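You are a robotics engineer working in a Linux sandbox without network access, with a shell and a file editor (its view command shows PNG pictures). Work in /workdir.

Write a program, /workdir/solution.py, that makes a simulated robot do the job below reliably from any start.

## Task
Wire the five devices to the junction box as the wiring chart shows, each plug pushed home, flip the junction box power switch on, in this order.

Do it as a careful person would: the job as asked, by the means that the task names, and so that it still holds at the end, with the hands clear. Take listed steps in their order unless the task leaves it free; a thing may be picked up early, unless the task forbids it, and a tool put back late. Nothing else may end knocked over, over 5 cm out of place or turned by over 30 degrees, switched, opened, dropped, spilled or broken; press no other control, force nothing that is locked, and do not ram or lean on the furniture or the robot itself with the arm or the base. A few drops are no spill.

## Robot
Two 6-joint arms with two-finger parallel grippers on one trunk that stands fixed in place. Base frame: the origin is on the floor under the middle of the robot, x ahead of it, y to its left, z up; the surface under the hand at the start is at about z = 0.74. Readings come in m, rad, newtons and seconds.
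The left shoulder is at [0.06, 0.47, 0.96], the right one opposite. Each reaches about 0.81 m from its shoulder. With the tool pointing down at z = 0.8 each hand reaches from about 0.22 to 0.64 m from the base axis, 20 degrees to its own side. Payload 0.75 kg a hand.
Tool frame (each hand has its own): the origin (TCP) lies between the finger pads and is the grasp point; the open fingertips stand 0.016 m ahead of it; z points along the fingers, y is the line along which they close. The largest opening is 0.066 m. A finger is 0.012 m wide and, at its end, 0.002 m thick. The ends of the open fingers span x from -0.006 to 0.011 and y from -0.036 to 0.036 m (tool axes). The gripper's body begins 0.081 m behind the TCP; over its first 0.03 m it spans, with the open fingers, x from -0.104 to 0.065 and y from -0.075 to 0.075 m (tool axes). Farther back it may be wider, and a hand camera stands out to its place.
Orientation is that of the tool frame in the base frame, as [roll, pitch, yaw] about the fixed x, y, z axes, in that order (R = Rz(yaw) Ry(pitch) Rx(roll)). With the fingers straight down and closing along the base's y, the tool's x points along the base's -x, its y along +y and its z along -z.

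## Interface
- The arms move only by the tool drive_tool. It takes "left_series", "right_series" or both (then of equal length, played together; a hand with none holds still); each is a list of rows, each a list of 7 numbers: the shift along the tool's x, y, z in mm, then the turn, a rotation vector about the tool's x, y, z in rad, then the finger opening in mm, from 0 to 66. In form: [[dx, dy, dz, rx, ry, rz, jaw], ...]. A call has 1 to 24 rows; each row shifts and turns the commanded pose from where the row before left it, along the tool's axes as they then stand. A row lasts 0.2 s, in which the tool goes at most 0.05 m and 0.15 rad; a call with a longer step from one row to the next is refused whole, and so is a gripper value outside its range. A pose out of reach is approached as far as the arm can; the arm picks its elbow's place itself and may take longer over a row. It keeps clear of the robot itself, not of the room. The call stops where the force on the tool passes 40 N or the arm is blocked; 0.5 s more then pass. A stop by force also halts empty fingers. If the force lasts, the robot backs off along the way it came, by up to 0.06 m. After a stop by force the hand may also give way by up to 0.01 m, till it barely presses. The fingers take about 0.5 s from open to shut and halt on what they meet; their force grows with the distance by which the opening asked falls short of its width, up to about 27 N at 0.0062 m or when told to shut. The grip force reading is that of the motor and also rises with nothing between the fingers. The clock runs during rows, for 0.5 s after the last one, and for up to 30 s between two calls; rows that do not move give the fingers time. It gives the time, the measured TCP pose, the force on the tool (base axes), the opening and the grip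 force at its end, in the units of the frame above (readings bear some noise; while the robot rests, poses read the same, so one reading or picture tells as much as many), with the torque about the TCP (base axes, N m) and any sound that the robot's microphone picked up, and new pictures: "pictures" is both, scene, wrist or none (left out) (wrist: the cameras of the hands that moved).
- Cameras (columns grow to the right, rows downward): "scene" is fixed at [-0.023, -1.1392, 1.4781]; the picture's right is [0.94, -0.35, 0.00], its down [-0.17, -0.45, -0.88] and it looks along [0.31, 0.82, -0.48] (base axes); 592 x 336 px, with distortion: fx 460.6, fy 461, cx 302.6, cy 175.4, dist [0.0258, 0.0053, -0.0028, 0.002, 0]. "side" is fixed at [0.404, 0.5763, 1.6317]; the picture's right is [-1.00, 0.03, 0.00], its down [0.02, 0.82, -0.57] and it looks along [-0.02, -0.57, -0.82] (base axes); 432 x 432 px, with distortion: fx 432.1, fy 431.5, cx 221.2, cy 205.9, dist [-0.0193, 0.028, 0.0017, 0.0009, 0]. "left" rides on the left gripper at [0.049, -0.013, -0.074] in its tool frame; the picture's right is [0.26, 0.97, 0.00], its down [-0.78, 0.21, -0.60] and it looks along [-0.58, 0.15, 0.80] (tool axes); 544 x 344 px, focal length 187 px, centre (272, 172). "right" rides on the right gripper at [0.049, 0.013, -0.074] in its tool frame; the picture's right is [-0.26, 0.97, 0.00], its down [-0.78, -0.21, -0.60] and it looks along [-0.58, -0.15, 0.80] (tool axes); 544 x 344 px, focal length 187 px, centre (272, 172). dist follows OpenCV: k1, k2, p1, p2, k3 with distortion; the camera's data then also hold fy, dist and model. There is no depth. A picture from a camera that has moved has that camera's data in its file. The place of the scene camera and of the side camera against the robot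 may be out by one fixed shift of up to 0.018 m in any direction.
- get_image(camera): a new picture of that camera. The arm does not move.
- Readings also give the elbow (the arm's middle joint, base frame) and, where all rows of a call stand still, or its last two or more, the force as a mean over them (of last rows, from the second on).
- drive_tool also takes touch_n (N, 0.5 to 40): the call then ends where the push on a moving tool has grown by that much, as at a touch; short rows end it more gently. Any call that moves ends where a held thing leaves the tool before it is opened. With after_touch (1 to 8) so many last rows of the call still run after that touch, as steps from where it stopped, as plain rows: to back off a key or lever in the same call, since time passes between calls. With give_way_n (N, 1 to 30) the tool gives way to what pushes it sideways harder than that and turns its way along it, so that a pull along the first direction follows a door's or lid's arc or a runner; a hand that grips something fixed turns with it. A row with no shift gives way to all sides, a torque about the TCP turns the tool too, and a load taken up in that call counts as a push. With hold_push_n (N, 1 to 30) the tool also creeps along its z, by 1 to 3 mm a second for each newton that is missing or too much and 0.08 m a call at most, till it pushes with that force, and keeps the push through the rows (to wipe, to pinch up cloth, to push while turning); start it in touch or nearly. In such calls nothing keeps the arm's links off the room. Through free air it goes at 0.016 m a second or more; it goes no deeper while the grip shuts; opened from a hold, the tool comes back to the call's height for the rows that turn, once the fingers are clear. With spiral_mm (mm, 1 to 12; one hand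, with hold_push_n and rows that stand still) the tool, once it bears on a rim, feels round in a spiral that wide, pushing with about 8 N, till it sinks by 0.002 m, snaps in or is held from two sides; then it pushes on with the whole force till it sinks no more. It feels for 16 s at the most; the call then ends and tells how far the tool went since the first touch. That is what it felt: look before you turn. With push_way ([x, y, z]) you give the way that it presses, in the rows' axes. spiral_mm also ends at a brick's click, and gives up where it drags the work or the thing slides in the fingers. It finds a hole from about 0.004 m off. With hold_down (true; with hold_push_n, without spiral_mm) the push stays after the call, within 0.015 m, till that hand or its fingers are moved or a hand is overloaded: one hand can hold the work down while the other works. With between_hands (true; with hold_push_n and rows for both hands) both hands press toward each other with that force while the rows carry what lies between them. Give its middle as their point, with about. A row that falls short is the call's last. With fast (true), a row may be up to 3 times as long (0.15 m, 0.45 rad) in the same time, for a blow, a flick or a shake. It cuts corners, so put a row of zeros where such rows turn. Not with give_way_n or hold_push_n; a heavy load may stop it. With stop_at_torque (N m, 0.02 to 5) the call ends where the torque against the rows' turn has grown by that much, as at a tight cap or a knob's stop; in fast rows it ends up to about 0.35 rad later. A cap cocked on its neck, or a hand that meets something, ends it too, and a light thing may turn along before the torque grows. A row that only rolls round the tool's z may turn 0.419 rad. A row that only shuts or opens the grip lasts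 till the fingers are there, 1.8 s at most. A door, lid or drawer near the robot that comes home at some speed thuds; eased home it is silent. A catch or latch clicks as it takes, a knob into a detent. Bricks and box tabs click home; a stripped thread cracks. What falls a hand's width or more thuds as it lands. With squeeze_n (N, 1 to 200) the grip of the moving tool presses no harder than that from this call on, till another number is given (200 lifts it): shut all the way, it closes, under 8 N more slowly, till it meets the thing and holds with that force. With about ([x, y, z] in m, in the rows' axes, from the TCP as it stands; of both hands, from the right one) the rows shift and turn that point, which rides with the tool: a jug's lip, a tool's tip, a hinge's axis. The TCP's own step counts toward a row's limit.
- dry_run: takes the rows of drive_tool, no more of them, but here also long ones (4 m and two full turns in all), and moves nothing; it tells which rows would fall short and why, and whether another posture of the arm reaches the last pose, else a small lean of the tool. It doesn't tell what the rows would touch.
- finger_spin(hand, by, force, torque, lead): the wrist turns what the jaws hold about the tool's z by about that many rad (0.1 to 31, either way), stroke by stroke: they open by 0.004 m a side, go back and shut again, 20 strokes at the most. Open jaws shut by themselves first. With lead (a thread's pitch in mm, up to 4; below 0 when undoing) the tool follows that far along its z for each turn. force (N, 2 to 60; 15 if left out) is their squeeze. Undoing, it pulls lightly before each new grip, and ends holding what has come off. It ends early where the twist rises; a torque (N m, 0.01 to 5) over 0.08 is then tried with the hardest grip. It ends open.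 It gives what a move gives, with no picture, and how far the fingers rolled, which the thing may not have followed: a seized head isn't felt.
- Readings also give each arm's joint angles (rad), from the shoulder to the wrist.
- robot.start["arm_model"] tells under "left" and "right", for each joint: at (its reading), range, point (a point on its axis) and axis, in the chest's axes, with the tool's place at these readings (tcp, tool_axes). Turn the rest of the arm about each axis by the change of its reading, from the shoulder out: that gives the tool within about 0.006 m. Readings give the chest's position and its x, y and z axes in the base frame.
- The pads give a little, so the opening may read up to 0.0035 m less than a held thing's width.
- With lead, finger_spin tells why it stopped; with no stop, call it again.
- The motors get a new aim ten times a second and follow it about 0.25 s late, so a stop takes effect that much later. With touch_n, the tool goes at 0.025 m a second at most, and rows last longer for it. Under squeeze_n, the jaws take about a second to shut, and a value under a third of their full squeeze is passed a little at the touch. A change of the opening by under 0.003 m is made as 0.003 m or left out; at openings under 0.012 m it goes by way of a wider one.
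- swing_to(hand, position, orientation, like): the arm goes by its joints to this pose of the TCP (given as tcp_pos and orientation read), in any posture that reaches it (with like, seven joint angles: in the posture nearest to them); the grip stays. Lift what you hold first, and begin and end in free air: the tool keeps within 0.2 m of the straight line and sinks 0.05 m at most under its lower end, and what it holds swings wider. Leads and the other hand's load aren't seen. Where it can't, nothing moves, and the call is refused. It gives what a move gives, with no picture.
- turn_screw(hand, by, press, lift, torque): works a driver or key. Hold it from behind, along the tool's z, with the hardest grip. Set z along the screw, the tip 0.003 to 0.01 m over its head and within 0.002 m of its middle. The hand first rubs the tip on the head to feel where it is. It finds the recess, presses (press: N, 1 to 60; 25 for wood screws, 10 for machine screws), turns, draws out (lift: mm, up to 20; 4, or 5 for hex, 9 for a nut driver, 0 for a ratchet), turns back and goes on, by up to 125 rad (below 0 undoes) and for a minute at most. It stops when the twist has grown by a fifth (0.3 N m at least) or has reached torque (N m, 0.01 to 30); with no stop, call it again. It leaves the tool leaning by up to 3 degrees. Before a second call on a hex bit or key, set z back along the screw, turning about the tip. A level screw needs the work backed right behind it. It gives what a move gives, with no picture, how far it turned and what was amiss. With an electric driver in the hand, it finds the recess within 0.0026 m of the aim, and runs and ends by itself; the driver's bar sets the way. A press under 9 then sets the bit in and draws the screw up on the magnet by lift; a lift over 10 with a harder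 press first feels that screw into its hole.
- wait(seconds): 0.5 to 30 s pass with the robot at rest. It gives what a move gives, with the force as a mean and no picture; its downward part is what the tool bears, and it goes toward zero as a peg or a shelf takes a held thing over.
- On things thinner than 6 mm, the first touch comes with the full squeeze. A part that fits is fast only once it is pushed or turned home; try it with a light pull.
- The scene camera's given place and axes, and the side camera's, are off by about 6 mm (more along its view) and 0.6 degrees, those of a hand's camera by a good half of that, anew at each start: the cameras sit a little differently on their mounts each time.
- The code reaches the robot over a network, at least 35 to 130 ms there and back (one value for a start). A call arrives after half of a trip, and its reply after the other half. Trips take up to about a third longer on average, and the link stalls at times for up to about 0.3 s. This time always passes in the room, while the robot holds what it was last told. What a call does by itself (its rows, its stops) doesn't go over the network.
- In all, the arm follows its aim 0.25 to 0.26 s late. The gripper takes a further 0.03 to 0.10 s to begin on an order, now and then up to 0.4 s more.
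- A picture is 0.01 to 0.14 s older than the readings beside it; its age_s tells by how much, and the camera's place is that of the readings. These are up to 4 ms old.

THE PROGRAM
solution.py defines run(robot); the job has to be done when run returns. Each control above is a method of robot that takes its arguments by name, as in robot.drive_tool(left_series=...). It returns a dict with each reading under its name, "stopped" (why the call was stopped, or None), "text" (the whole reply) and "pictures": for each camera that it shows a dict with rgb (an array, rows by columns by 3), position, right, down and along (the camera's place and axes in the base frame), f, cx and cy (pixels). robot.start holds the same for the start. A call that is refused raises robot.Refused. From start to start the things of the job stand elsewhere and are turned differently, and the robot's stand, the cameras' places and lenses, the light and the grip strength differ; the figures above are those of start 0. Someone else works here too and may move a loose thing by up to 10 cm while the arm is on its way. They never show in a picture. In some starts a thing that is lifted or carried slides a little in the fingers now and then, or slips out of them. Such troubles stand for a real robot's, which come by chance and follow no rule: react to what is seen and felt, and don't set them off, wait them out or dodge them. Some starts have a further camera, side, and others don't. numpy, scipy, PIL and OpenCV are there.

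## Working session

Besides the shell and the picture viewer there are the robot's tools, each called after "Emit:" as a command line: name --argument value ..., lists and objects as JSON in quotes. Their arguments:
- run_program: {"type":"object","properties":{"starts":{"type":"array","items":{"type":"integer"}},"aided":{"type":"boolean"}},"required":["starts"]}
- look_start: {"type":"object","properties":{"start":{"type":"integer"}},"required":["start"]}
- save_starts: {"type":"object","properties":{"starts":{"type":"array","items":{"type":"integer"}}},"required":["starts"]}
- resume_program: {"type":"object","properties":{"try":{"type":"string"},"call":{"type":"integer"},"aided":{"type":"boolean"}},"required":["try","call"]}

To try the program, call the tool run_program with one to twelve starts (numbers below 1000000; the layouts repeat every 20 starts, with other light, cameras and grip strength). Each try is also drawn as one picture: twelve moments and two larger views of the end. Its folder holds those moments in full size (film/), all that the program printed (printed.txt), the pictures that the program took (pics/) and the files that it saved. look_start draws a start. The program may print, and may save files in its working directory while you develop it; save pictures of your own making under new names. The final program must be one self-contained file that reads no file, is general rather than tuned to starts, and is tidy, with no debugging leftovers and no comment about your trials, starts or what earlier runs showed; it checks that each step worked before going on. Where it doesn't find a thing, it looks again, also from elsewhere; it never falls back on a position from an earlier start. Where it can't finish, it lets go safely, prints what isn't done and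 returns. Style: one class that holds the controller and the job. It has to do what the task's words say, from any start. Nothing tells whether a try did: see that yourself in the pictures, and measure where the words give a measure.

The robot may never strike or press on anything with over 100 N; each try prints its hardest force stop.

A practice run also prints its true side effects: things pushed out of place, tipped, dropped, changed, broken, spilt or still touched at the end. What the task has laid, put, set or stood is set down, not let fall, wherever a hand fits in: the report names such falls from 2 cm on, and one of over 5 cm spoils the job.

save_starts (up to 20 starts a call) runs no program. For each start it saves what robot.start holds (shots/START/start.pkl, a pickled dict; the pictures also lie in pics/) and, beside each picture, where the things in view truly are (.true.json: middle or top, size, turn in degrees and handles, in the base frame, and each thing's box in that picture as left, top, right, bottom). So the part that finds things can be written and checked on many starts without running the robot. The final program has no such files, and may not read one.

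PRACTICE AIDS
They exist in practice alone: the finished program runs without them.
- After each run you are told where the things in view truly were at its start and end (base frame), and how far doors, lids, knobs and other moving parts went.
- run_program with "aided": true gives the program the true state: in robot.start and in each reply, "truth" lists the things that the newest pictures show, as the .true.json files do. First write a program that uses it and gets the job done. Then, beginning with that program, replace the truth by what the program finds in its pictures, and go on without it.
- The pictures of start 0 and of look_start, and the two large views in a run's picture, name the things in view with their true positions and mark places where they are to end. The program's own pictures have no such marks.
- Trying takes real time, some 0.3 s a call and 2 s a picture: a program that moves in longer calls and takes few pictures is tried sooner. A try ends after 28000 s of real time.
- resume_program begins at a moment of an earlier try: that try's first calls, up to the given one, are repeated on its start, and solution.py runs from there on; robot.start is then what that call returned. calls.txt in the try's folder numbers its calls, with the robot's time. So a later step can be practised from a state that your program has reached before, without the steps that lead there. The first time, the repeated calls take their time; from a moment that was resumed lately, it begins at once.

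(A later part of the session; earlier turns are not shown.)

View /workdir/v/q.png

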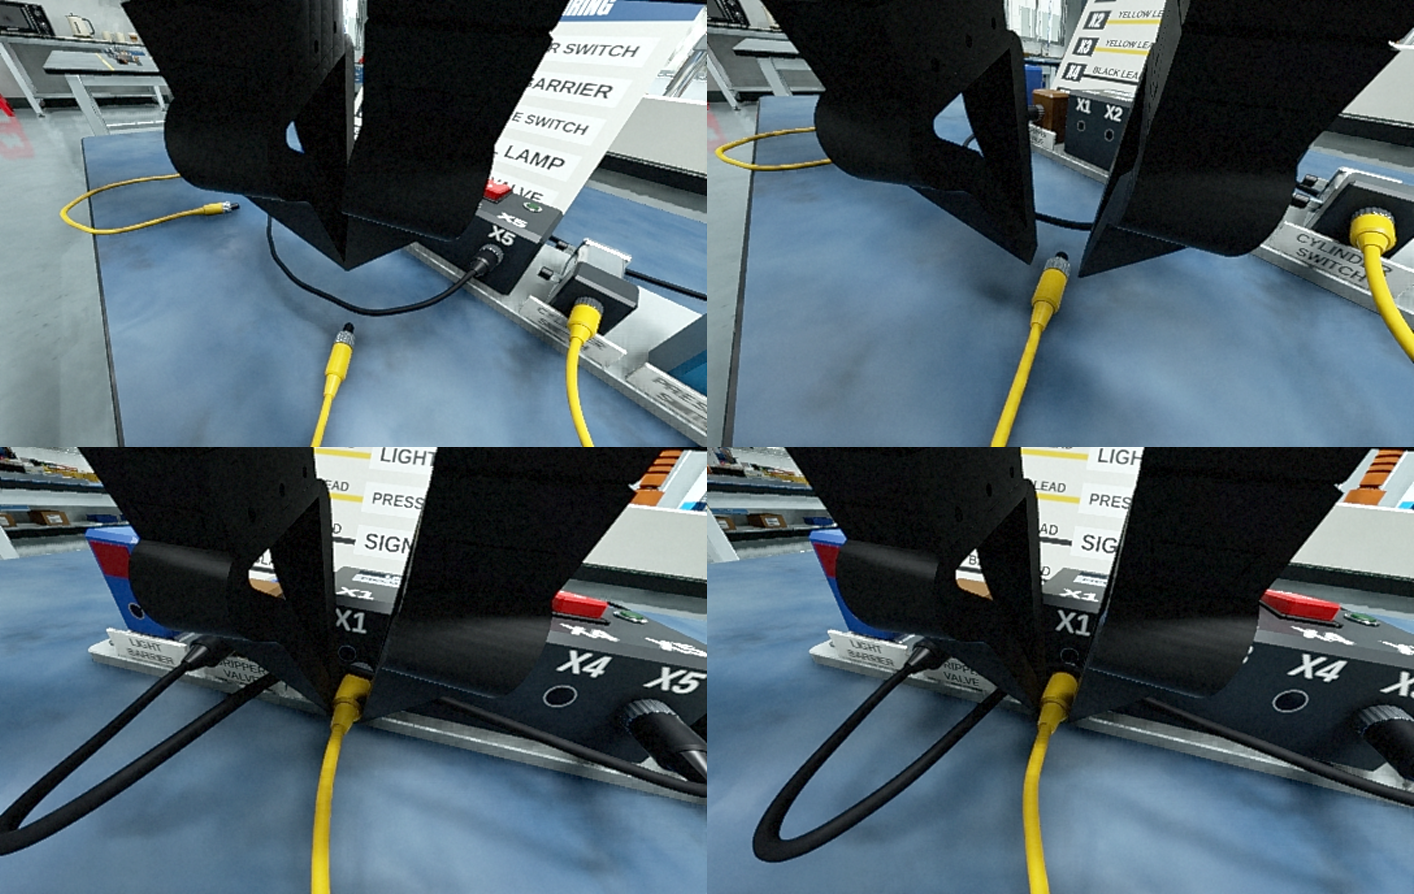

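```bash
cd /workdir; wc -l src/*.py; cat src/g_job.py
```

```text
  124 src/a_geom.py
  213 src/b_panel.py
  173 src/c_plugs.py
   77 src/c_wires.py
   81 src/c_xplan.py
   54 src/c_zhand.py
  242 src/d_ctrl.py
   46 src/e_setup.py
  116 src/f_survey.py
  380 src/g_job.py
 1506 total

    # ------------------------------------------------------------ planning

    def advance(self):
        """Takes the next step: finishes a lead that is begun, else moves one out of the way or begins one."""
        for lead in self.leads:
            if lead.plugs[0].socket:
                return self.connect(lead.plugs[1], PARTNER[lead.plugs[0].socket])
        above = {(i, k) for (i, upper), (k, lower) in itertools.permutations(enumerate(self.leads), 2)
                 if lies_on(self.views, upper, lower)}
        number, goal = plan_work(self.leads, above, set(CHART) - self.seated, [self.lanes_for(lead) for lead in self.leads])
        right, left = self.leads[number].plugs
        if isinstance(goal, str):
            right_socket, left_socket = sorted((goal, CHART[goal]), key=lambda name: SOCKETS[name][0])
            ways = [(SOCKETS[left_socket][0] - right.pose[1], left, left_socket),
                    (left.pose[1] - SOCKETS[right_socket][0], right, right_socket)]
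            return self.connect(*min(ways, key=lambda way: abs(way[0] - 130) + 1000 * (way[0] < 40))[1:])
        moves = [(plug, spot) for plug, spot in zip((right, left), goal.poses) if np.linalg.norm(plug.pose[:2] - spot[:2]) > 25]
        self.clearings += 1
        return self.shift(*moves[-1 if goal.middle > (right.pose[1] + left.pose[1]) / 2 else 0])

    def lanes_for(self, lead):
        """The lanes that this lead can be moved into, each with its cost."""
        def grasps(pose):
            return {(arm.hand, pitch) for arm in self.arms for pitch in (0, 20)
                    if self.reaches(arm, *(raised(tool_at(hold_for(lead.kind, pitch), pose), z) for z in (0, 100)))}

        takes, lanes = [grasps(plug.pose) for plug in lead.plugs], []
        for there in (lane_placing(lead.kind, y) for y in LANES if self.clearings < 12 and self.setbacks < 3):
            moves = [(np.linalg.norm(plug.pose[:2] - spot[:2]), take, grasps(spot))
                     for plug, spot, take in zip(lead.plugs, there.poses, takes)]
            moves = [move for move in moves if move[0] > 25]
            if moves and all(take & lay for _, take, lay in moves) and not there.arches & self.seated:
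                lanes.append((sum(50 + 0.2 * way + 60 * all(pitch == 0 for _, pitch in lay) for way, _, lay in moves), there))
        return lanes

    def reaches(self, arm, *poses):
        return all(self.joints_for(arm, *pose, near=arm.rest) is not None for pose in poses)

    def can_take(self, arm, plug, hold, room=2.5):
        place, axes = tool_at(hold, plug.pose)
        points = hand_points(2 * RADII[plug.kind][2] + 8) @ axes.T + place
        return (min(clearance(points + height * Z, self.seated) for height in range(0, 60, 8)) > room
                and self.reaches(arm, (place, axes), raised((place, axes), TRAVEL_HEIGHT - place[2])))

    def roll_for(self, arm, hold, name):
        """The least roll with which the arm reaches this socket, or None."""
        y = SOCKETS[name][0]
        for roll in -arm.side * np.array([0, 7, 14, 21]):
            if self.reaches(arm, tool_at(hold, (HOME + 8, y, SOCKET_Z, 0, 0), roll), tool_at(hold, (-35, y, CARRY_HEIGHT + 5, 0, 0), roll)):
                return roll
        return None

    def direct_way(self, plug, name):
        """The arm, hold and roll with which one hand takes this plug and puts it in, or None."""
        ways = []
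        for arm, pitch, back in itertools.product(self.arms, (20, 27, 34, 42, 15), (0, 5)):
            hold = hold_for(plug.kind, pitch, back=back)
            roll = self.roll_for(arm, hold, name)
            if roll is not None and self.can_take(arm, plug, hold):
                across = -arm.side * (SOCKETS[name][0] + plug.pose[1] + 2 * self.origin[1])
                ways.append((abs(roll) + abs(pitch - 20) + 2 * back + across / 100, (arm, hold, roll)))
        return min(ways, key=lambda way: way[0])[1] if ways else None

    def free_spot(self, arm, plug, hold, name):
        """Where this arm can lay the plug down so that it can be taken to its socket from there, or None."""
        spots = np.array(list(itertools.product(range(-200, -65, 15), range(-400, 401, 15), [RADII[plug.kind][1]],
                                                np.radians([0, -30, 30, -60, 60]), [0])))
        about = np.array(list(itertools.product(range(-30, 31, 6), range(-24, 25, 4), [0])))
        points = spots[:, None, :3] + about @ np.array([plug_axes(spot).T for spot in spots])
        clutter = 1 - colours_at(self.views, points)[..., 0].mean(1)
        cost = (600 * clutter + 0.3 * np.linalg.norm(spots[:, :2] - plug.pose[:2], axis=1)
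                + 0.1 * np.abs(spots[:, 1] - SOCKETS[name][0]) + 25 * np.abs(spots[:, 3]))
        cost += 200 * np.any([under_arch(spots, port) for port in CHART if {port, CHART[port]} <= self.seated], axis=0)
        if PARTNER[name] in self.seated:
            tails = spots[:, :2] - 50 * direction(spots[:, 3])[:, :2]
            cost[np.linalg.norm(tails - (HOME - 50, SOCKETS[PARTNER[name]][0]), axis=1) > 0.75 * CABLE_LENGTH] = np.inf
        for spot in spots[np.argsort(cost)[:np.isfinite(cost).sum()]]:
            there = Thing(kind=plug.kind, pose=spot)
            if self.can_take(arm, there, hold) and all(
                    self.direct_way(Thing(kind=plug.kind, pose=spot + shift), name)
                    for shift in ((0, 15, 0, 0.3, 0), (0, -15, 0, -0.3, 0))):
                return spot
        return None

    # ------------------------------------------------------------ handling plugs

    def take(self, arm, plug, hold):
        """Picks the plug up; gives the hold as it came out, or None if the plug wasn't there or wasn't gripped."""
        self.take_over(arm)
        arm.jaw = 0.0
        if not self.travel(arm, *raised(tool_at(hold, plug.pose), 95)):
            return None
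        views = [self.look_at_bench(arm)]
        found = [p for p in find_plugs(views, 0.6) if p.kind == plug.kind and np.linalg.norm(p.pose[:2] - plug.pose[:2]) < 12]
        plug = fit_plug(views + self.views, plug.kind, found[0].pose if found else plug.pose, (2, 2, 2, 0.06, 0.05))
        if plug_fit(views[0], plug.kind, plug.pose[None])[0] < 0.58 or not self.can_take(arm, plug, hold, 0.1):
            return None
        above = raised(tool_at(hold, plug.pose), 26)
        if not self.move(arm, raised(above, 34), above, step=15):
            return None
        self.grip(arm, 2 * RADII[plug.kind][2] + (8, 5, 12)[self.setbacks % 3])
        arm.trim = np.clip(above[0] - self.pose(arm)[0], -3, 3) * (0.7, 0.7, 0)
        views.append(self.look_at_bench(arm))
        plug = fit_plug(views, plug.kind, plug.pose, (1.5, 1.5, 1, 0.04, 0.03))
        grasp = tool_at(hold, plug.pose)
        if plug_fit(views[1], plug.kind, plug.pose[None])[0] < 0.5 or not self.move(arm, raised(grasp, 18), raised(grasp, -2.5), step=6):
            return None
        self.grip(arm, 0)
        offset = plug_axes(plug.pose).T @ (self.pose(arm)[0] - plug.pose[:3])
        if self.holds(arm, plug.kind) and offset[2] < hold[0][2] + 7:
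            return offset * (1, 0, 1), hold[1]
        self.let_go(arm, plug.kind)
        return None

    @staticmethod
    def holds(arm, kind):
        return -2.3 < arm.gap - 2 * RADII[kind][2] < 0.8

    def ease(self, arm):
        """Takes the force off the tool where it stands."""
        self.play(arm, self.rows_for_joints(arm, arm.q, arm.q, stride=12))

    def let_go(self, arm, kind):
        """Eases off, opens the fingers and draws them up."""
        self.ease(arm)
        self.grip(arm, max(arm.gap, 2 * RADII[kind][2]) + 7)
        place, axes = self.pose(arm)
        self.move(arm, (place + 50 * Z - 8 * axes[:, 2], axes), step=15)

    def carry(self, arm, hold, goal, roll=0.0):
        """Lifts the held plug over the cables and brings it above the goal, keeping away from the panel."""
        arm.trim = np.zeros(3)
        place, axes = self.pose(arm)
        if place[2] < SOCKET_Z and place[0] > -78 and any(abs(SOCKETS[name][0] - place[1]) < 45 for name in self.seated):
            self.move(arm, (place + 5 * Z, axes), (np.array([-78, place[1], place[2] + 8]), axes), step=10)
            place = self.pose(arm)[0]
        lifted = np.r_[place[:2], CARRY_HEIGHT + hold[0][2]]
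        over, final = tool_at(hold, (*goal[:2], CARRY_HEIGHT, *goal[3:]), roll)
        way = [(lifted, axes), (np.minimum(lifted, (-70, np.inf, np.inf)), axes), (np.minimum(over, (-85, np.inf, np.inf)), final)]
        if abs(over[1] - lifted[1]) < 25:
            way = way[:1]
        if arm.astray:
            self.move(arm, way[0], step=18)
            self.regain_aim(arm)
        return self.move(arm, *way, (over, final), step=18)

    def lay_down(self, arm, plug, hold, spot):
        """Lays the held plug on this spot, or with none back where it lay; False if it was lost on the way."""
        spot = plug.pose if spot is None else spot
        if arm.gap > 3 and self.carry(arm, hold, spot):
            self.move(arm, raised(tool_at(hold, spot), 12), step=12)
            self.move(arm, tool_at(hold, spot), step=5)
        held = arm.gap > 3
        self.let_go(arm, plug.kind)
        return held

    def line_up(self, arm, mouth):
        """Brings the tool to 4 mm short of this pose; the stroke is repeated, trimmed by its miss, till it ends in line."""
        back, near = ahead(mouth, -15), ahead(mouth, -4)
        for _ in range(4):
            if not self.move(arm, back, step=8):
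                return False
            self.regain_aim(arm)
            if not self.move(arm, near, step=4, start=back):
                return False
            miss = near[0] - self.pose(arm)[0]
            if np.linalg.norm(miss[1:]) < 0.9:
                break
            arm.trim = np.clip(arm.trim + 0.85 * miss, -10, 10)
        return np.linalg.norm(miss[1:]) < 4

    def shove(self, arm, line, force):
        """A short push toward the panel (N) that draws the tool onto the line of this pose; True once the plug is home."""
        here = self.pose(arm)[0]
        stray = np.clip(line[0] - here, -4, 4) * (0, 1, 1)
        joints = self.path(arm, [(here + stray + 2.5 * X, line[1])], 50.0, (here, line[1]))
        if joints:
            out, back = (self.rows_for_joints(arm, joints[-1], joints[0], push, 147) for push in (force * X + 2 * stray, None))
            self.play(arm, out + [[0.0] * 6 + [arm.jaw]] + back, fast=True)
        return "snap" in self.heard

    def enter(self, arm, mouth):
        """Feels the lined-up tip into the socket; gives the x at which it first touched, or None if it met the rim."""
        lag = mouth[0][0] - 4 - self.pose(arm)[0][0]
        for before, depth in zip((-4, 0, 2, 4, 6, 8), (0, 2, 4, 6, 8, 10)):
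            self.move(arm, ahead(mouth, depth), step=2.5, start=ahead(mouth, before))
            touch = self.pose(arm)[0][0]
            if mouth[0][0] + depth - touch > lag + 1.2:
                break
        snapped = any(self.shove(arm, (self.pose(arm)[0] if force < 13 else mouth[0], mouth[1]), force) for force in (4, 8, 13))
        here = self.pose(arm)[0]
        return touch if snapped or (here[0] > touch + 1.3 and np.linalg.norm((here - mouth[0])[1:]) < 5) else None

    def rock(self, arm, line, rise):
        """Tilts the hand, which is on this line, about the tip of the entered plug (degrees); gives its new line."""
        place, turn, tip = self.pose(arm)[0], rotation(-np.radians(rise) * Y), np.array([3, 0, SOCKET_Z])
        tilted = tip + turn @ (np.r_[place[0], line[0][1:]] - tip), turn @ line[1]
        self.move(arm, tilted, step=10, start=(place, line[1]), push=3 * X)
        return tilted

    def work_home(self, arm, line, forces, limit, way):
        """Shoves the entered plug ever harder, then tilted this way and the other, since it only goes in when it is level."""
        tilt = 0
        for force, rise in [(force, 0) for force in forces] + [(forces[-1], way * rise) for rise in (4, -4, 8, -8)]:
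            if "snap" in self.heard or self.pose(arm)[0][0] > limit:
                break
            if rise != tilt:
                line, tilt = self.rock(arm, line, rise - tilt), rise
            self.shove(arm, line, force)
        if tilt and "snap" not in self.heard:
            self.rock(arm, line, -tilt)
        return "snap" in self.heard

    def push_from_behind(self, arm, name, axes):
        """Takes the plug that sticks in this socket by its boot, where it can't slip, and shoves it home."""
        y, kind, _ = SOCKETS[name]
        behind = np.array([TOUCH - 13, y, SOCKET_Z - 3]) - axes @ FINGER_FRONT, axes
        for droop in (0, 6):
            self.grip(arm, 2 * RADII[kind][2] + 4)
            self.move(arm, ahead(raised(behind, -droop), -3), step=5)
            self.move(arm, raised(behind, -droop), step=3, start=ahead(raised(behind, -droop), -3))
            self.grip(arm, 0)
            if 4 < arm.gap < 11:
                limit = self.pose(arm)[0][0] + 12
                return any(self.work_home(arm, behind, forces, limit, -1) for forces in ((22, 27, 32), (38,)))
        return False

    def push_in(self, arm, plug, hold, name, roll):
        """Finds the socket with the held plug's tip and pushes the plug home; a plug that won't enter is laid down again."""
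        place, axes = tool_at(hold, (TOUCH, SOCKETS[name][0], SOCKET_Z, 0, 0), roll)
        self.heard = ""
        for aside, up in ((0, 0), (0, 2.5), (0, -2.5), (2.5, 0), (-2.5, 0), (0, 5), (0, -5)):
            mouth = place + (0, aside, up), axes
            if not (self.holds(arm, plug.kind) and self.line_up(arm, mouth)):
                break
            touch = self.enter(arm, mouth)
            if touch is not None:
                home = self.work_home(arm, mouth, (18, 22, 26), touch + 9, np.sign(up - 0.1)) or self.push_from_behind(arm, name, axes)
                self.seated.add(name)
                self.doubt |= not home
                self.let_go(arm, plug.kind)
                return home
        self.seated.discard(name)
        self.move(arm, ahead(self.pose(arm), -18), step=6)
        self.lay_down(arm, plug, hold, self.free_spot(arm, plug, hold, name))
        return False

    def connect(self, plug, name):
        """One try at bringing this plug into this socket, or to where that can be done."""
        way = self.direct_way(plug, name)
        if way is None:
            return self.shift(plug, name=name)
        arm, hold, roll = way
        hold = self.take(arm, plug, hold)
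        if hold is None:
            return False
        if self.carry(arm, hold, (TOUCH - 15, SOCKETS[name][0], SOCKET_Z, 0, 0), roll):
            return self.push_in(arm, plug, hold, name, roll)
        self.lay_down(arm, plug, hold, self.free_spot(arm, plug, hold, name))
        return False

    def shift(self, plug, spot=None, name=None):
        """Lays the plug on this spot, or else where a hand that reaches this socket can take it."""
        arms = sorted(self.arms, key=lambda arm: -arm.side * (plug.pose[1] + self.origin[1]))
        for yaw, pitch, arm in itertools.product((0, 180), (20, 30, 10, 0, 42, -12), arms):
            hold = hold_for(plug.kind, pitch, yaw)
            if self.can_take(arm, plug, hold):
                goal = self.free_spot(arm, plug, hold, name) if name else spot
                if goal is not None and self.can_take(arm, Thing(kind=plug.kind, pose=goal), hold):
                    hold = self.take(arm, plug, hold)
                    return hold is not None and self.lay_down(arm, plug, hold, goal)
        self.drag(plug)
        return False

    def drag(self, plug):
        """Pulls a plug that no hand can take out into the open by its cable."""
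        lead = next(lead for lead in self.leads if any(p is plug for p in lead.plugs))
        if lead.path is None:
            cable = plug.pose[:3] - np.outer(range(24, 60, 6), direction(plug.pose[3]))
        else:
            cable = lead.path if lead.plugs[0] is plug else lead.path[::-1]
        for k, yaw, pitch, arm in itertools.product(range(1, len(cable[:20]) - 1), (0, 180), (20, 35, 5), self.arms):
            x, y, _ = cable[k - 1] - cable[k + 1]
            piece = Thing(kind=plug.kind, pose=np.array([*cable[k, :2], RADII[plug.kind][1], np.arctan2(y, x), 0]))
            hold = hold_for(plug.kind, pitch, yaw)
            grasp = tool_at(hold, piece.pose)
            if self.can_take(arm, piece, hold) and self.reaches(arm, ahead(grasp, -45)):
                self.take_over(arm)
                arm.jaw = 0.0
                self.travel(arm, *raised(grasp, 95))
                self.move(arm, raised(grasp, 26), step=15)
                self.grip(arm, 16)
                self.move(arm, raised(grasp, 18), raised(grasp, -2.5), step=6)
                self.grip(arm, 0)
                self.move(arm, raised(grasp, 5), ahead(raised(grasp, 5), -45), step=8)
                self.let_go(arm, plug.kind)
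                return

    def reseat(self, name, gap):
        """Takes a plug that stands out of its socket by this gap and puts it in anew."""
        plug = seated_plug(name)
        plug.pose[0] -= gap
        hold = hold_for(plug.kind, 20)
        ways = [(self.roll_for(arm, hold, name), arm) for arm in self.arms]
        for roll, arm in sorted((way for way in ways if way[0] is not None), key=lambda way: abs(way[0]))[:1]:
            grasp = tool_at(hold, plug.pose, roll)
            self.take_over(arm)
            arm.jaw = 2 * RADII[plug.kind][2] + 6
            self.travel(arm, *raised(grasp, 40))
            self.move(arm, raised(grasp, 15), grasp, step=6)
            self.grip(arm, 0)
            self.push_in(arm, Thing(kind=plug.kind, pose=lane_placing(plug.kind, plug.pose[1]).poses[0]), hold, name, roll)

    def wire(self):
        """Plugs the leads in; True when all plugs are seen to be home."""
        for _ in range(50):
            proud = self.check_seats() if self.doubt or len(self.seated) == len(SOCKETS) else {}
            if proud:
                self.setbacks += 1
                self.reseat(*proud.popitem())
                self.doubt = True
            elif len(self.seated) == len(SOCKETS):
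                return True
            else:
                self.setbacks = 0 if self.find_leads() and self.advance() else self.setbacks + 1
            if self.setbacks > 6:
                break
        self.seated -= set(self.check_seats())
        return False

    # ------------------------------------------------------------ the power switch

    def press_switch(self):
        """Presses the near end of the rocker with shut fingers, ever harder till it clicks; True if the lamp is lit."""
        ways = [(arm, attitude(-arm.side * yaw, pitch)) for yaw, pitch in ((0, 20), (25, 25), (45, 30)) for arm in self.arms]
        ways = [(arm, (ROCKER_END - axes @ FINGERTIP, axes)) for arm, axes in ways]
        arm, touch = next(way for way in ways if self.reaches(way[0], raised(way[1], -6), raised(way[1], 45)))
        self.take_over(arm)
        arm.jaw = 0.0
        self.travel(arm, *raised(touch, 45))
        self.move(arm, raised(touch, 20), step=10)
        self.move(arm, raised(touch, 8), step=5)
        arm.trim = np.clip(touch[0] + 8 * Z - self.pose(arm)[0], -3, 3)
        self.heard = ""
        for force in (0, 4, 8, 13, 19, 26, 33):
            if not self.move(arm, raised(touch, -2), step=4, start=raised(touch, 2), push=-force * Z) or "click" in self.heard:
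                break
        self.ease(arm)
        self.move(arm, raised(touch, 45), step=15)
        arm.jaw = 66.0
        for aside in (0, 30, 60, -30):
            self.travel(arm, *self.reachable(arm, POWER_LAMP + (-50, aside * arm.side, 65), 0, 15))
            view = self.look(arm)
            if sample(self.hidden(view, 16), project(view, POWER_LAMP[None]), 1.0)[0] < 0.5:
                break
        return lamp_is_lit(view)

    # ------------------------------------------------------------ the job

    def work(self):
        """Does the job; gives what is left undone, or None."""
        if not self.find_panel():
            return "the junction box was not found, so nothing is wired and the power is off"
        if not self.wire():
            return f"no plug is home in {', '.join(sorted(set(SOCKETS) - self.seated))}, so the power is left off"
        if not any(self.press_switch() for _ in range(3)):
            return "all is wired, but the power lamp did not come on"
        return None

    def run(self):
        try:
            undone = self.work()
        except self.robot.Refused as refusal:
            undone = f"the robot refused a move ({refusal}); plugs are home in: {', '.join(sorted(self.seated))}"
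            for arm in self.arms:
                if arm.jaw == 0 and arm.gap > 3:
                    self.let_go(arm, "black")
        self.take_over(None)
        print(f"Not done: {undone}." if undone else "All five devices are wired and the power is on.")
```

```bash
cd /workdir; cat src/c_xplan.py src/d_ctrl.py
```

```text
# ---------------------------------------------------------------- the order of work

LANE_X = -160.0
LANES = np.arange(-480, 481, 40)
TANGLE_COST = 900


def plug_ends(poses):
    poses = np.asarray(poses)
    return poses[..., None, :3] + np.array([[-24], [0], [24]]) * direction(poses[..., None, 3])


def under_arch(poses, port):
    """Whether plugs at these poses lie under or close by the arch of the lead that is plugged in at this port."""
    a, b = SOCKETS[port][0], SOCKETS[CHART[port]][0]
    depth, ends = 0.39 * np.sqrt(CABLE_LENGTH ** 2 - (a - b) ** 2) + 18, plug_ends(poses)
    return np.hypot(np.minimum(ends[..., 0] - HOME + 24, 0) / depth, (ends[..., 1] - (a + b) / 2) / (abs(a - b) / 2 + 22)).min(-1) < 1


def placing(poses, cable):
    """A way for a lead to lie: its plugs' poses, the arches they would be under, and the stretch of lanes it takes up."""
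    outline = np.vstack([*plug_ends(poses), cable])
    taken = outline[outline[:, 0] < LANE_X + 45, 1]
    return Thing(poses=poses, middle=(poses[0][1] + poses[1][1]) / 2, low=taken.min(initial=np.inf), high=taken.max(initial=-np.inf),
                 arches={port for port in CHART if under_arch(poses, port).any()})


def lane_placing(kind, y):
    return placing([np.array([LANE_X, y + side, RADII[kind][1], 0, 0]) for side in (-50, 50)],
                   [(LANE_X - 100, y + side, 0) for side in (-72, 72)])


def arch_middle(port):
    return (SOCKETS[port][0] + SOCKETS[CHART[port]][0]) / 2


def wiring_order(leads, lying, above, ports):
    """The cost of plugging in the leads as they lie, the least hindered first, and the lead and port to begin with."""
    left = {}
    for kind in KINDS:
        left.update(zip(sorted((i for i, lead in enumerate(leads) if lead.kind == kind), key=lambda i: lying[i].middle),
                        sorted((port for port in ports if SOCKETS[port][1] == kind), key=arch_middle)))
    steps = []
    while left:
        costs = {i: 0.1 * abs(lying[i].middle - arch_middle(port)) + sum(
            TANGLE_COST * ((port in lying[k].arches) + ((k, i) in above))
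            + 60 * ((lying[k].middle - lying[i].middle) * (lying[k].middle - arch_middle(port)) < 0) for k in left if k != i)
            for i, port in left.items()}
        i = min(costs, key=costs.get)
        steps.append((costs[i], i, left.pop(i)))
    return sum(step[0] for step in steps), steps[0][1:]


def plan_work(leads, above, ports, lanes):
    """The first step of the cheapest way to wire the leads so that none gets under another's arch.

    Leads may first be moved into free lanes; lanes lists each lead's choices with their cost, and above the pairs of
    which the first lies on the second. Gives a lead's number and either its port or its placing in a lane.
    """
    now = [placing([plug.pose for plug in lead.plugs], np.empty((0, 3)) if lead.path is None else lead.path) for lead in leads]
    count = itertools.count()
    queue, seen, best = [(0.0, next(count), (None,) * len(leads), None)], set(), (np.inf, None)
    while queue and queue[0][0] < best[0] and len(seen) < 20000:
        cost, _, chosen, first = heapq.heappop(queue)
        if chosen in seen:
            continue
        seen.add(chosen)
        lying = [now[i] if lane is None else lanes[i][lane][1] for i, lane in enumerate(chosen)]
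        still = {(k, i) for k, i in above if chosen[k] is None}
        rest, start = wiring_order(leads, lying, still, ports)
        best = min(best, (cost + rest, first or start), key=lambda b: b[0])
        for i in (i for i, lane in enumerate(chosen) if lane is None and all(i != lower for _, lower in still)):
            others = lying[:i] + lying[i + 1:]
            for lane, (price, there) in enumerate(lanes[i]):
                if all(other.low > there.high or other.high < there.low for other in others):
                    passed = sum((other.middle - there.middle) * (other.middle - now[i].middle) < 0 for other in others)
                    heapq.heappush(queue, (cost + price + 200 * passed, next(count),
                                           chosen[:i] + (lane,) + chosen[i + 1:], first or (i, there)))
    return best[1]

# ---------------------------------------------------------------- the robot

# How far a joint's aim must lead it (rad): against its sag, and through its friction, which grows with its load.
SAG_PER_LOAD = np.array([0.0, 0.018, 0.019, 0.085, 0.080, 0.0])
PLAY = np.array([0.0039, 0.0004, 0.0080, 0.0021, 0.0014, 0.0053])
PLAY_PER_LOAD = np.array([0.0, 0.0112, 0.0, 0.0, 0.0, 0.0])
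STIFFNESS = np.array([82.0, 250.0, 250.0, 52.0, 130.0, 20.0])  # N m a rad
OFFSET_SPREAD = np.radians([2.0, 1.0, 1.0, 3.0, 3.0, 3.0])
LONGEST_REACH = 592.0
TRAVEL_HEIGHT = 135.0
CARRY_HEIGHT = 66.0
BENCH_CELLS = np.array([(x, y, 7.0) for x in range(-280, 121, 10) for y in range(-520, 521, 10)
                        if x < -15 or not -335 < y < 275])


class Wiring:
    """Wires the devices to the junction box and switches it on. Lengths are in mm, in the panel's frame."""

    def __init__(self, robot):
        self.robot = robot
        self.marks = landmarks()
        self.sightings, self.posts, self.views, self.leads = [], [], [], []
        self.seated, self.doubt, self.heard = set(), False, ""
        self.setbacks = self.clearings = 0
        self.origin, self.heading = np.array([0.0, 0.0, 740.0]), 0.0
        self.arms = [self.build_arm(hand) for hand in HANDS]
        self.take_readings(robot.start)
        for arm in self.arms:
            arm.aim, arm.rest = forward(arm, arm.q)[:2], arm.q.copy()

    def build_arm(self, hand):
        start = self.robot.start
        model = start["arm_model"][hand]
        chest = 1000 * np.array(start["chest position"])
        picture = start["pictures"][hand]
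        tool = Rotation.from_euler("xyz", start[hand + "_orientation"]).as_matrix()
        return Thing(
            hand=hand, side=1 if hand == "left" else -1, jaw=66.0, astray=False,
            at=np.array(model["at"])[JOINTS], limits=np.array(model["range"])[JOINTS],
            points=1000 * np.array(model["point"])[JOINTS] + chest, axes=unit(np.array(model["axis"])[JOINTS]),
            tcp=1000 * np.array(model["tcp"]) + chest,
            tool=Rotation.from_matrix(np.array(model["tool_axes"]).T).as_matrix(),
            offsets=np.zeros(6), trim=np.zeros(3), lens_shift=np.zeros(6), q=None,
            mount=(1000 * tool.T @ (picture["position"] - np.array(start[hand + "_tcp_pos"])),
                   tool.T @ Rotation.from_matrix(np.c_[picture["right"], picture["down"], picture["along"]]).as_matrix()))

    # ------------------------------------------------------------ readings and frames

    def take_readings(self, reply):
        self.reply = reply
        sounds = reply["text"].partition("heard:")[2].split("\n")[0]
        self.heard += sounds
        self.doubt |= "pop" in sounds
        for arm in self.arms:
            q = np.array(reply[arm.hand + "_joint angles"])[JOINTS]
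            place = 1000 * np.array(reply[arm.hand + "_tcp_pos"])
            finer = inverse(arm, place, Rotation.from_euler("xyz", reply[arm.hand + "_orientation"]).as_matrix(), q)
            arm.q = finer if finer is not None and np.abs(finer - q).max() < 0.004 else q
            arm.gap = 1000 * reply[arm.hand + "_finger_gap"]
            arm.force = np.array(reply[arm.hand + "_wrist_force"])

    def to_panel(self, place, axes):
        back = rotation(-self.heading * Z)
        return back @ (place - self.origin), back @ axes

    def to_base(self, place, axes):
        turn = rotation(self.heading * Z)
        return turn @ place + self.origin, turn @ axes

    def pose(self, arm, q=None):
        return self.to_panel(*forward(arm, (arm.q if q is None else q) + arm.offsets)[:2])

    def joints_for(self, arm, place, axes, near=None):
        """The joint readings at which the tool truly has this pose, or None if it is out of reach."""
        place, axes = self.to_base(np.asarray(place, float), axes)
        wrist = place - np.linalg.norm(arm.tcp - arm.points[4]) * axes[:, 2]
        if np.linalg.norm(wrist - arm.points[1]) > LONGEST_REACH:
            return None
        q = inverse(arm, place, axes, (arm.q if near is None else near) + arm.offsets)
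        if q is None:
            return None
        q -= arm.offsets
        return q if q[4] > 0.15 and np.all((q > arm.limits[:, 0] + 0.05) & (q < arm.limits[:, 1] - 0.05)) else None

    def look(self, arm):
        picture = self.robot.get_image(camera=arm.hand)["pictures"][arm.hand]
        view = Thing(arm=arm, q=arm.q.copy(), gap=arm.gap, rgb=picture["rgb"], tone=tone(picture["rgb"]), f=picture["f"],
                     centre=np.array([picture["cx"], picture["cy"]]) - 0.5, picture=picture)
        return self.place_view(view)

    def place_view(self, view):
        place, axes = self.pose(view.arm, view.q)
        mount = self.in_hand(view)
        view.place, view.axes = place + axes @ mount.place, axes @ mount.axes
        return view

    @staticmethod
    def in_hand(view):
        """The view with the camera's pose in the tool frame."""
        place, axes = view.arm.mount
        shift = view.arm.lens_shift
        return Thing(**{**vars(view), "place": place + shift[:3], "axes": rotation(shift[3:]) @ axes})

    def hidden(self, view, margin=4):
        return finger_mask(self.in_hand(view), view.gap, margin)

    # ------------------------------------------------------------ calibration

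    def calibrate_mount(self, views):
        """Finds how the camera sits on the hand from the outline of the open fingers."""
        view = self.in_hand(views[0])
        view.tone = np.median([v.tone for v in views], axis=0)
        share = fit_mount(view, view.gap)
        if share > 0.6:
            view.arm.mount, view.arm.lens_shift = (view.place, view.axes), np.zeros(6)
        return share > 0.6

    def sight_marks(self, view, reach, least=0.7):
        hidden = self.hidden(view)
        found = [(mark.middle, match_decal(view, mark, reach, hidden)) for mark in self.marks]
        found = [(point, match[1]) for point, match in found if match and match[0] > least]
        return np.array([f[0] for f in found]).reshape(-1, 3), np.array([f[1] for f in found]).reshape(-1, 2)

    def calibrate(self, tolerance=1.0):
        """Fits the joints' zero offsets, the cameras' mounts and the panel's place to the landmarks seen."""
        lens = [0.7, 0.7, 0.7, 0.005, 0.005, 0.005]
        prior = 1 / np.r_[OFFSET_SPREAD, lens, OFFSET_SPREAD, lens, 500, 500, 4, 0.02] ** 2
        for scale in (8, 4, 2, 1, 1):
            state = np.concatenate([np.r_[a.offsets, a.lens_shift] for a in self.arms] + [self.origin, [self.heading]])
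            normal, pull = np.diag(prior), -prior * (state - np.r_[np.zeros(24), state[24:26], 740, 0])
            for view, points, pixels in self.sightings:
                self.place_view(view)
                _, tool, joint_points, joint_axes = forward(view.arm, view.q + view.arm.offsets)
                joint_points, joint_axes = (np.array(v) for v in zip(*map(self.to_panel, joint_points, joint_axes)))
                tool, back = rotation(-self.heading * Z) @ tool, rotation(-self.heading * Z)
                motion = np.zeros((len(points), 28, 3))
                k = 12 * self.arms.index(view.arm)
                motion[:, k:k + 6] = -np.cross(joint_axes, points[:, None] - joint_points)
                motion[:, k + 6:k + 9] = -tool.T
                motion[:, k + 9:k + 12] = -np.cross(tool.T, (points - view.place)[:, None])
                motion[:, 24:27] = back.T
                motion[:, 27] = np.cross(Z, points)
                j = np.einsum("nij,nkj->nik", pixel_gradient(view, points), motion).reshape(-1, 28)
                error = pixels - project(view, points)
                weight = np.repeat(1 / (1 + (error ** 2).sum(1) / (scale * tolerance) ** 2), 2)
                normal += j.T @ (j * weight[:, None])
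                pull += j.T @ (weight * error.ravel())
            state += np.linalg.solve(normal, pull)
            for arm, values in zip(self.arms, state[:24].reshape(2, 12)):
                arm.offsets, arm.lens_shift = values[:6], values[6:]
            self.origin, self.heading = state[24:27], state[27]
        for view, _, _ in self.sightings:
            self.place_view(view)

    def acquire(self, view):
        """Finds the panel in a view whose pose may be out by some degrees; gives the landmarks seen and the origin."""
        raw = Thing(**vars(view))
        raw.place, raw.axes = self.to_base(view.place, view.axes)
        score, guess, origin = find_box_top(raw, self.hidden(view))
        guess.place = guess.place - origin
        for reach in (6, 4, 3):
            points, pixels = self.sight_marks(guess, reach, 0.65)
            if score < 0.5 or len(points) < 5:
                return None
            resect(guess, points, pixels, reach / 3)
        good = np.linalg.norm(project(guess, points) - pixels, axis=1) < 1.5
        return (points[good], pixels[good], origin) if good.sum() >= 6 else None

    # ------------------------------------------------------------ motion

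    def rows_to(self, arm, place, axes, stride):
        """Rows that take the arm's aim straight to this pose (base frame)."""
        start, now = arm.aim
        turn = rotation_vector(now.T @ axes)
        count = max(1, int(np.ceil(max(np.linalg.norm(place - start), 332 * np.linalg.norm(turn)) / stride)))
        rows = []
        for _ in range(count):
            rows.append([float(v) for v in (*(now.T @ (place - start) / count), *(turn / count), arm.jaw)])
            now = now @ rotation(turn / count)
        arm.aim = place, axes
        return rows

    def rows_for_joints(self, arm, q, before, push=None, stride=49):
        """Rows to the aim that brings the joints from before to q and has the tool exert push (N) there."""
        place, tool, points, axes = forward(arm, q)
        load = np.zeros(6)
        for point, mass, count in ((points[2], 0.5, 2), (points[4], 1.0, 3), (points[4] + 100 * tool[:, 2], 1.0, 6)):
            load[:count] += mass * (np.cross(point - points[:count], -Z) * axes[:count]).sum(1) / 1000
        lead = np.clip((q - before) / 0.0008, -1, 1) * (PLAY + PLAY_PER_LOAD * np.abs(load)) - SAG_PER_LOAD * load
        if push is not None:
            lead += jacobian(place, points, axes)[:3].T @ push / 1000 / STIFFNESS
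        place, tool = forward(arm, q + lead)[:2]
        return self.rows_to(arm, place + arm.trim, tool, stride)

    def play(self, arm, rows, **options):
        """Runs the rows; False if the robot stopped them, which leaves the arm's aim uncertain."""
        for k in range(0, len(rows), 24):
            self.take_readings(self.robot.drive_tool(**{arm.hand + "_series": rows[k:k + 24]}, **options))
            if self.reply["stopped"]:
                arm.aim, arm.astray = forward(arm, arm.q)[:2], True
                return False
        return True

    def path(self, arm, poses, step, start=None):
        """Joint readings along straight lines through these poses, or None if one is out of reach."""
        joints = [arm.q if start is None else self.joints_for(arm, *start)]
        start, now = start or self.pose(arm)
        for place, axes in poses:
            place, turn = np.asarray(place, float), rotation_vector(axes @ now.T)
            count = max(1, int(np.ceil(max(np.linalg.norm(place - start) / step, np.linalg.norm(turn) / (step / 300)))))
            for share in np.arange(1, count + 1) / count:
                if joints[-1] is not None:
                    joints.append(self.joints_for(arm, start + share * (place - start), rotation(share * turn) @ now, joints[-1]))
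            start, now = place, axes
        return None if joints[-1] is None else joints

    def move(self, arm, *poses, step=35.0, start=None, push=None):
        """Goes through these poses. Given the start it was last sent to, no joint turns back to mend a small miss."""
        joints = self.path(arm, poses, step, start)
        return joints is not None and self.play(
            arm, [row for before, q in zip(joints, joints[1:]) for row in self.rows_for_joints(arm, q, before, push)])

    def swing(self, arm, place, axes):
        """Goes to this pose (base frame) by the joints, after which the arm's aim is known exactly."""
        try:
            self.take_readings(self.robot.swing_to(
                hand=arm.hand, position=(place / 1000).tolist(), orientation=Rotation.from_matrix(axes).as_euler("xyz").tolist(),
                like=self.reply[arm.hand + "_joint angles"]))
        except self.robot.Refused:
            return
        arm.astray = bool(self.reply["stopped"])
        arm.aim = forward(arm, arm.q)[:2] if arm.astray else (place, axes)

    def regain_aim(self, arm):
        """To be called in free air."""
        if arm.astray:
            self.swing(arm, *arm.aim)

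    def grip(self, arm, opening):
        arm.jaw = float(opening)
        self.play(arm, [[0.0] * 6 + [arm.jaw]] * 2)
```

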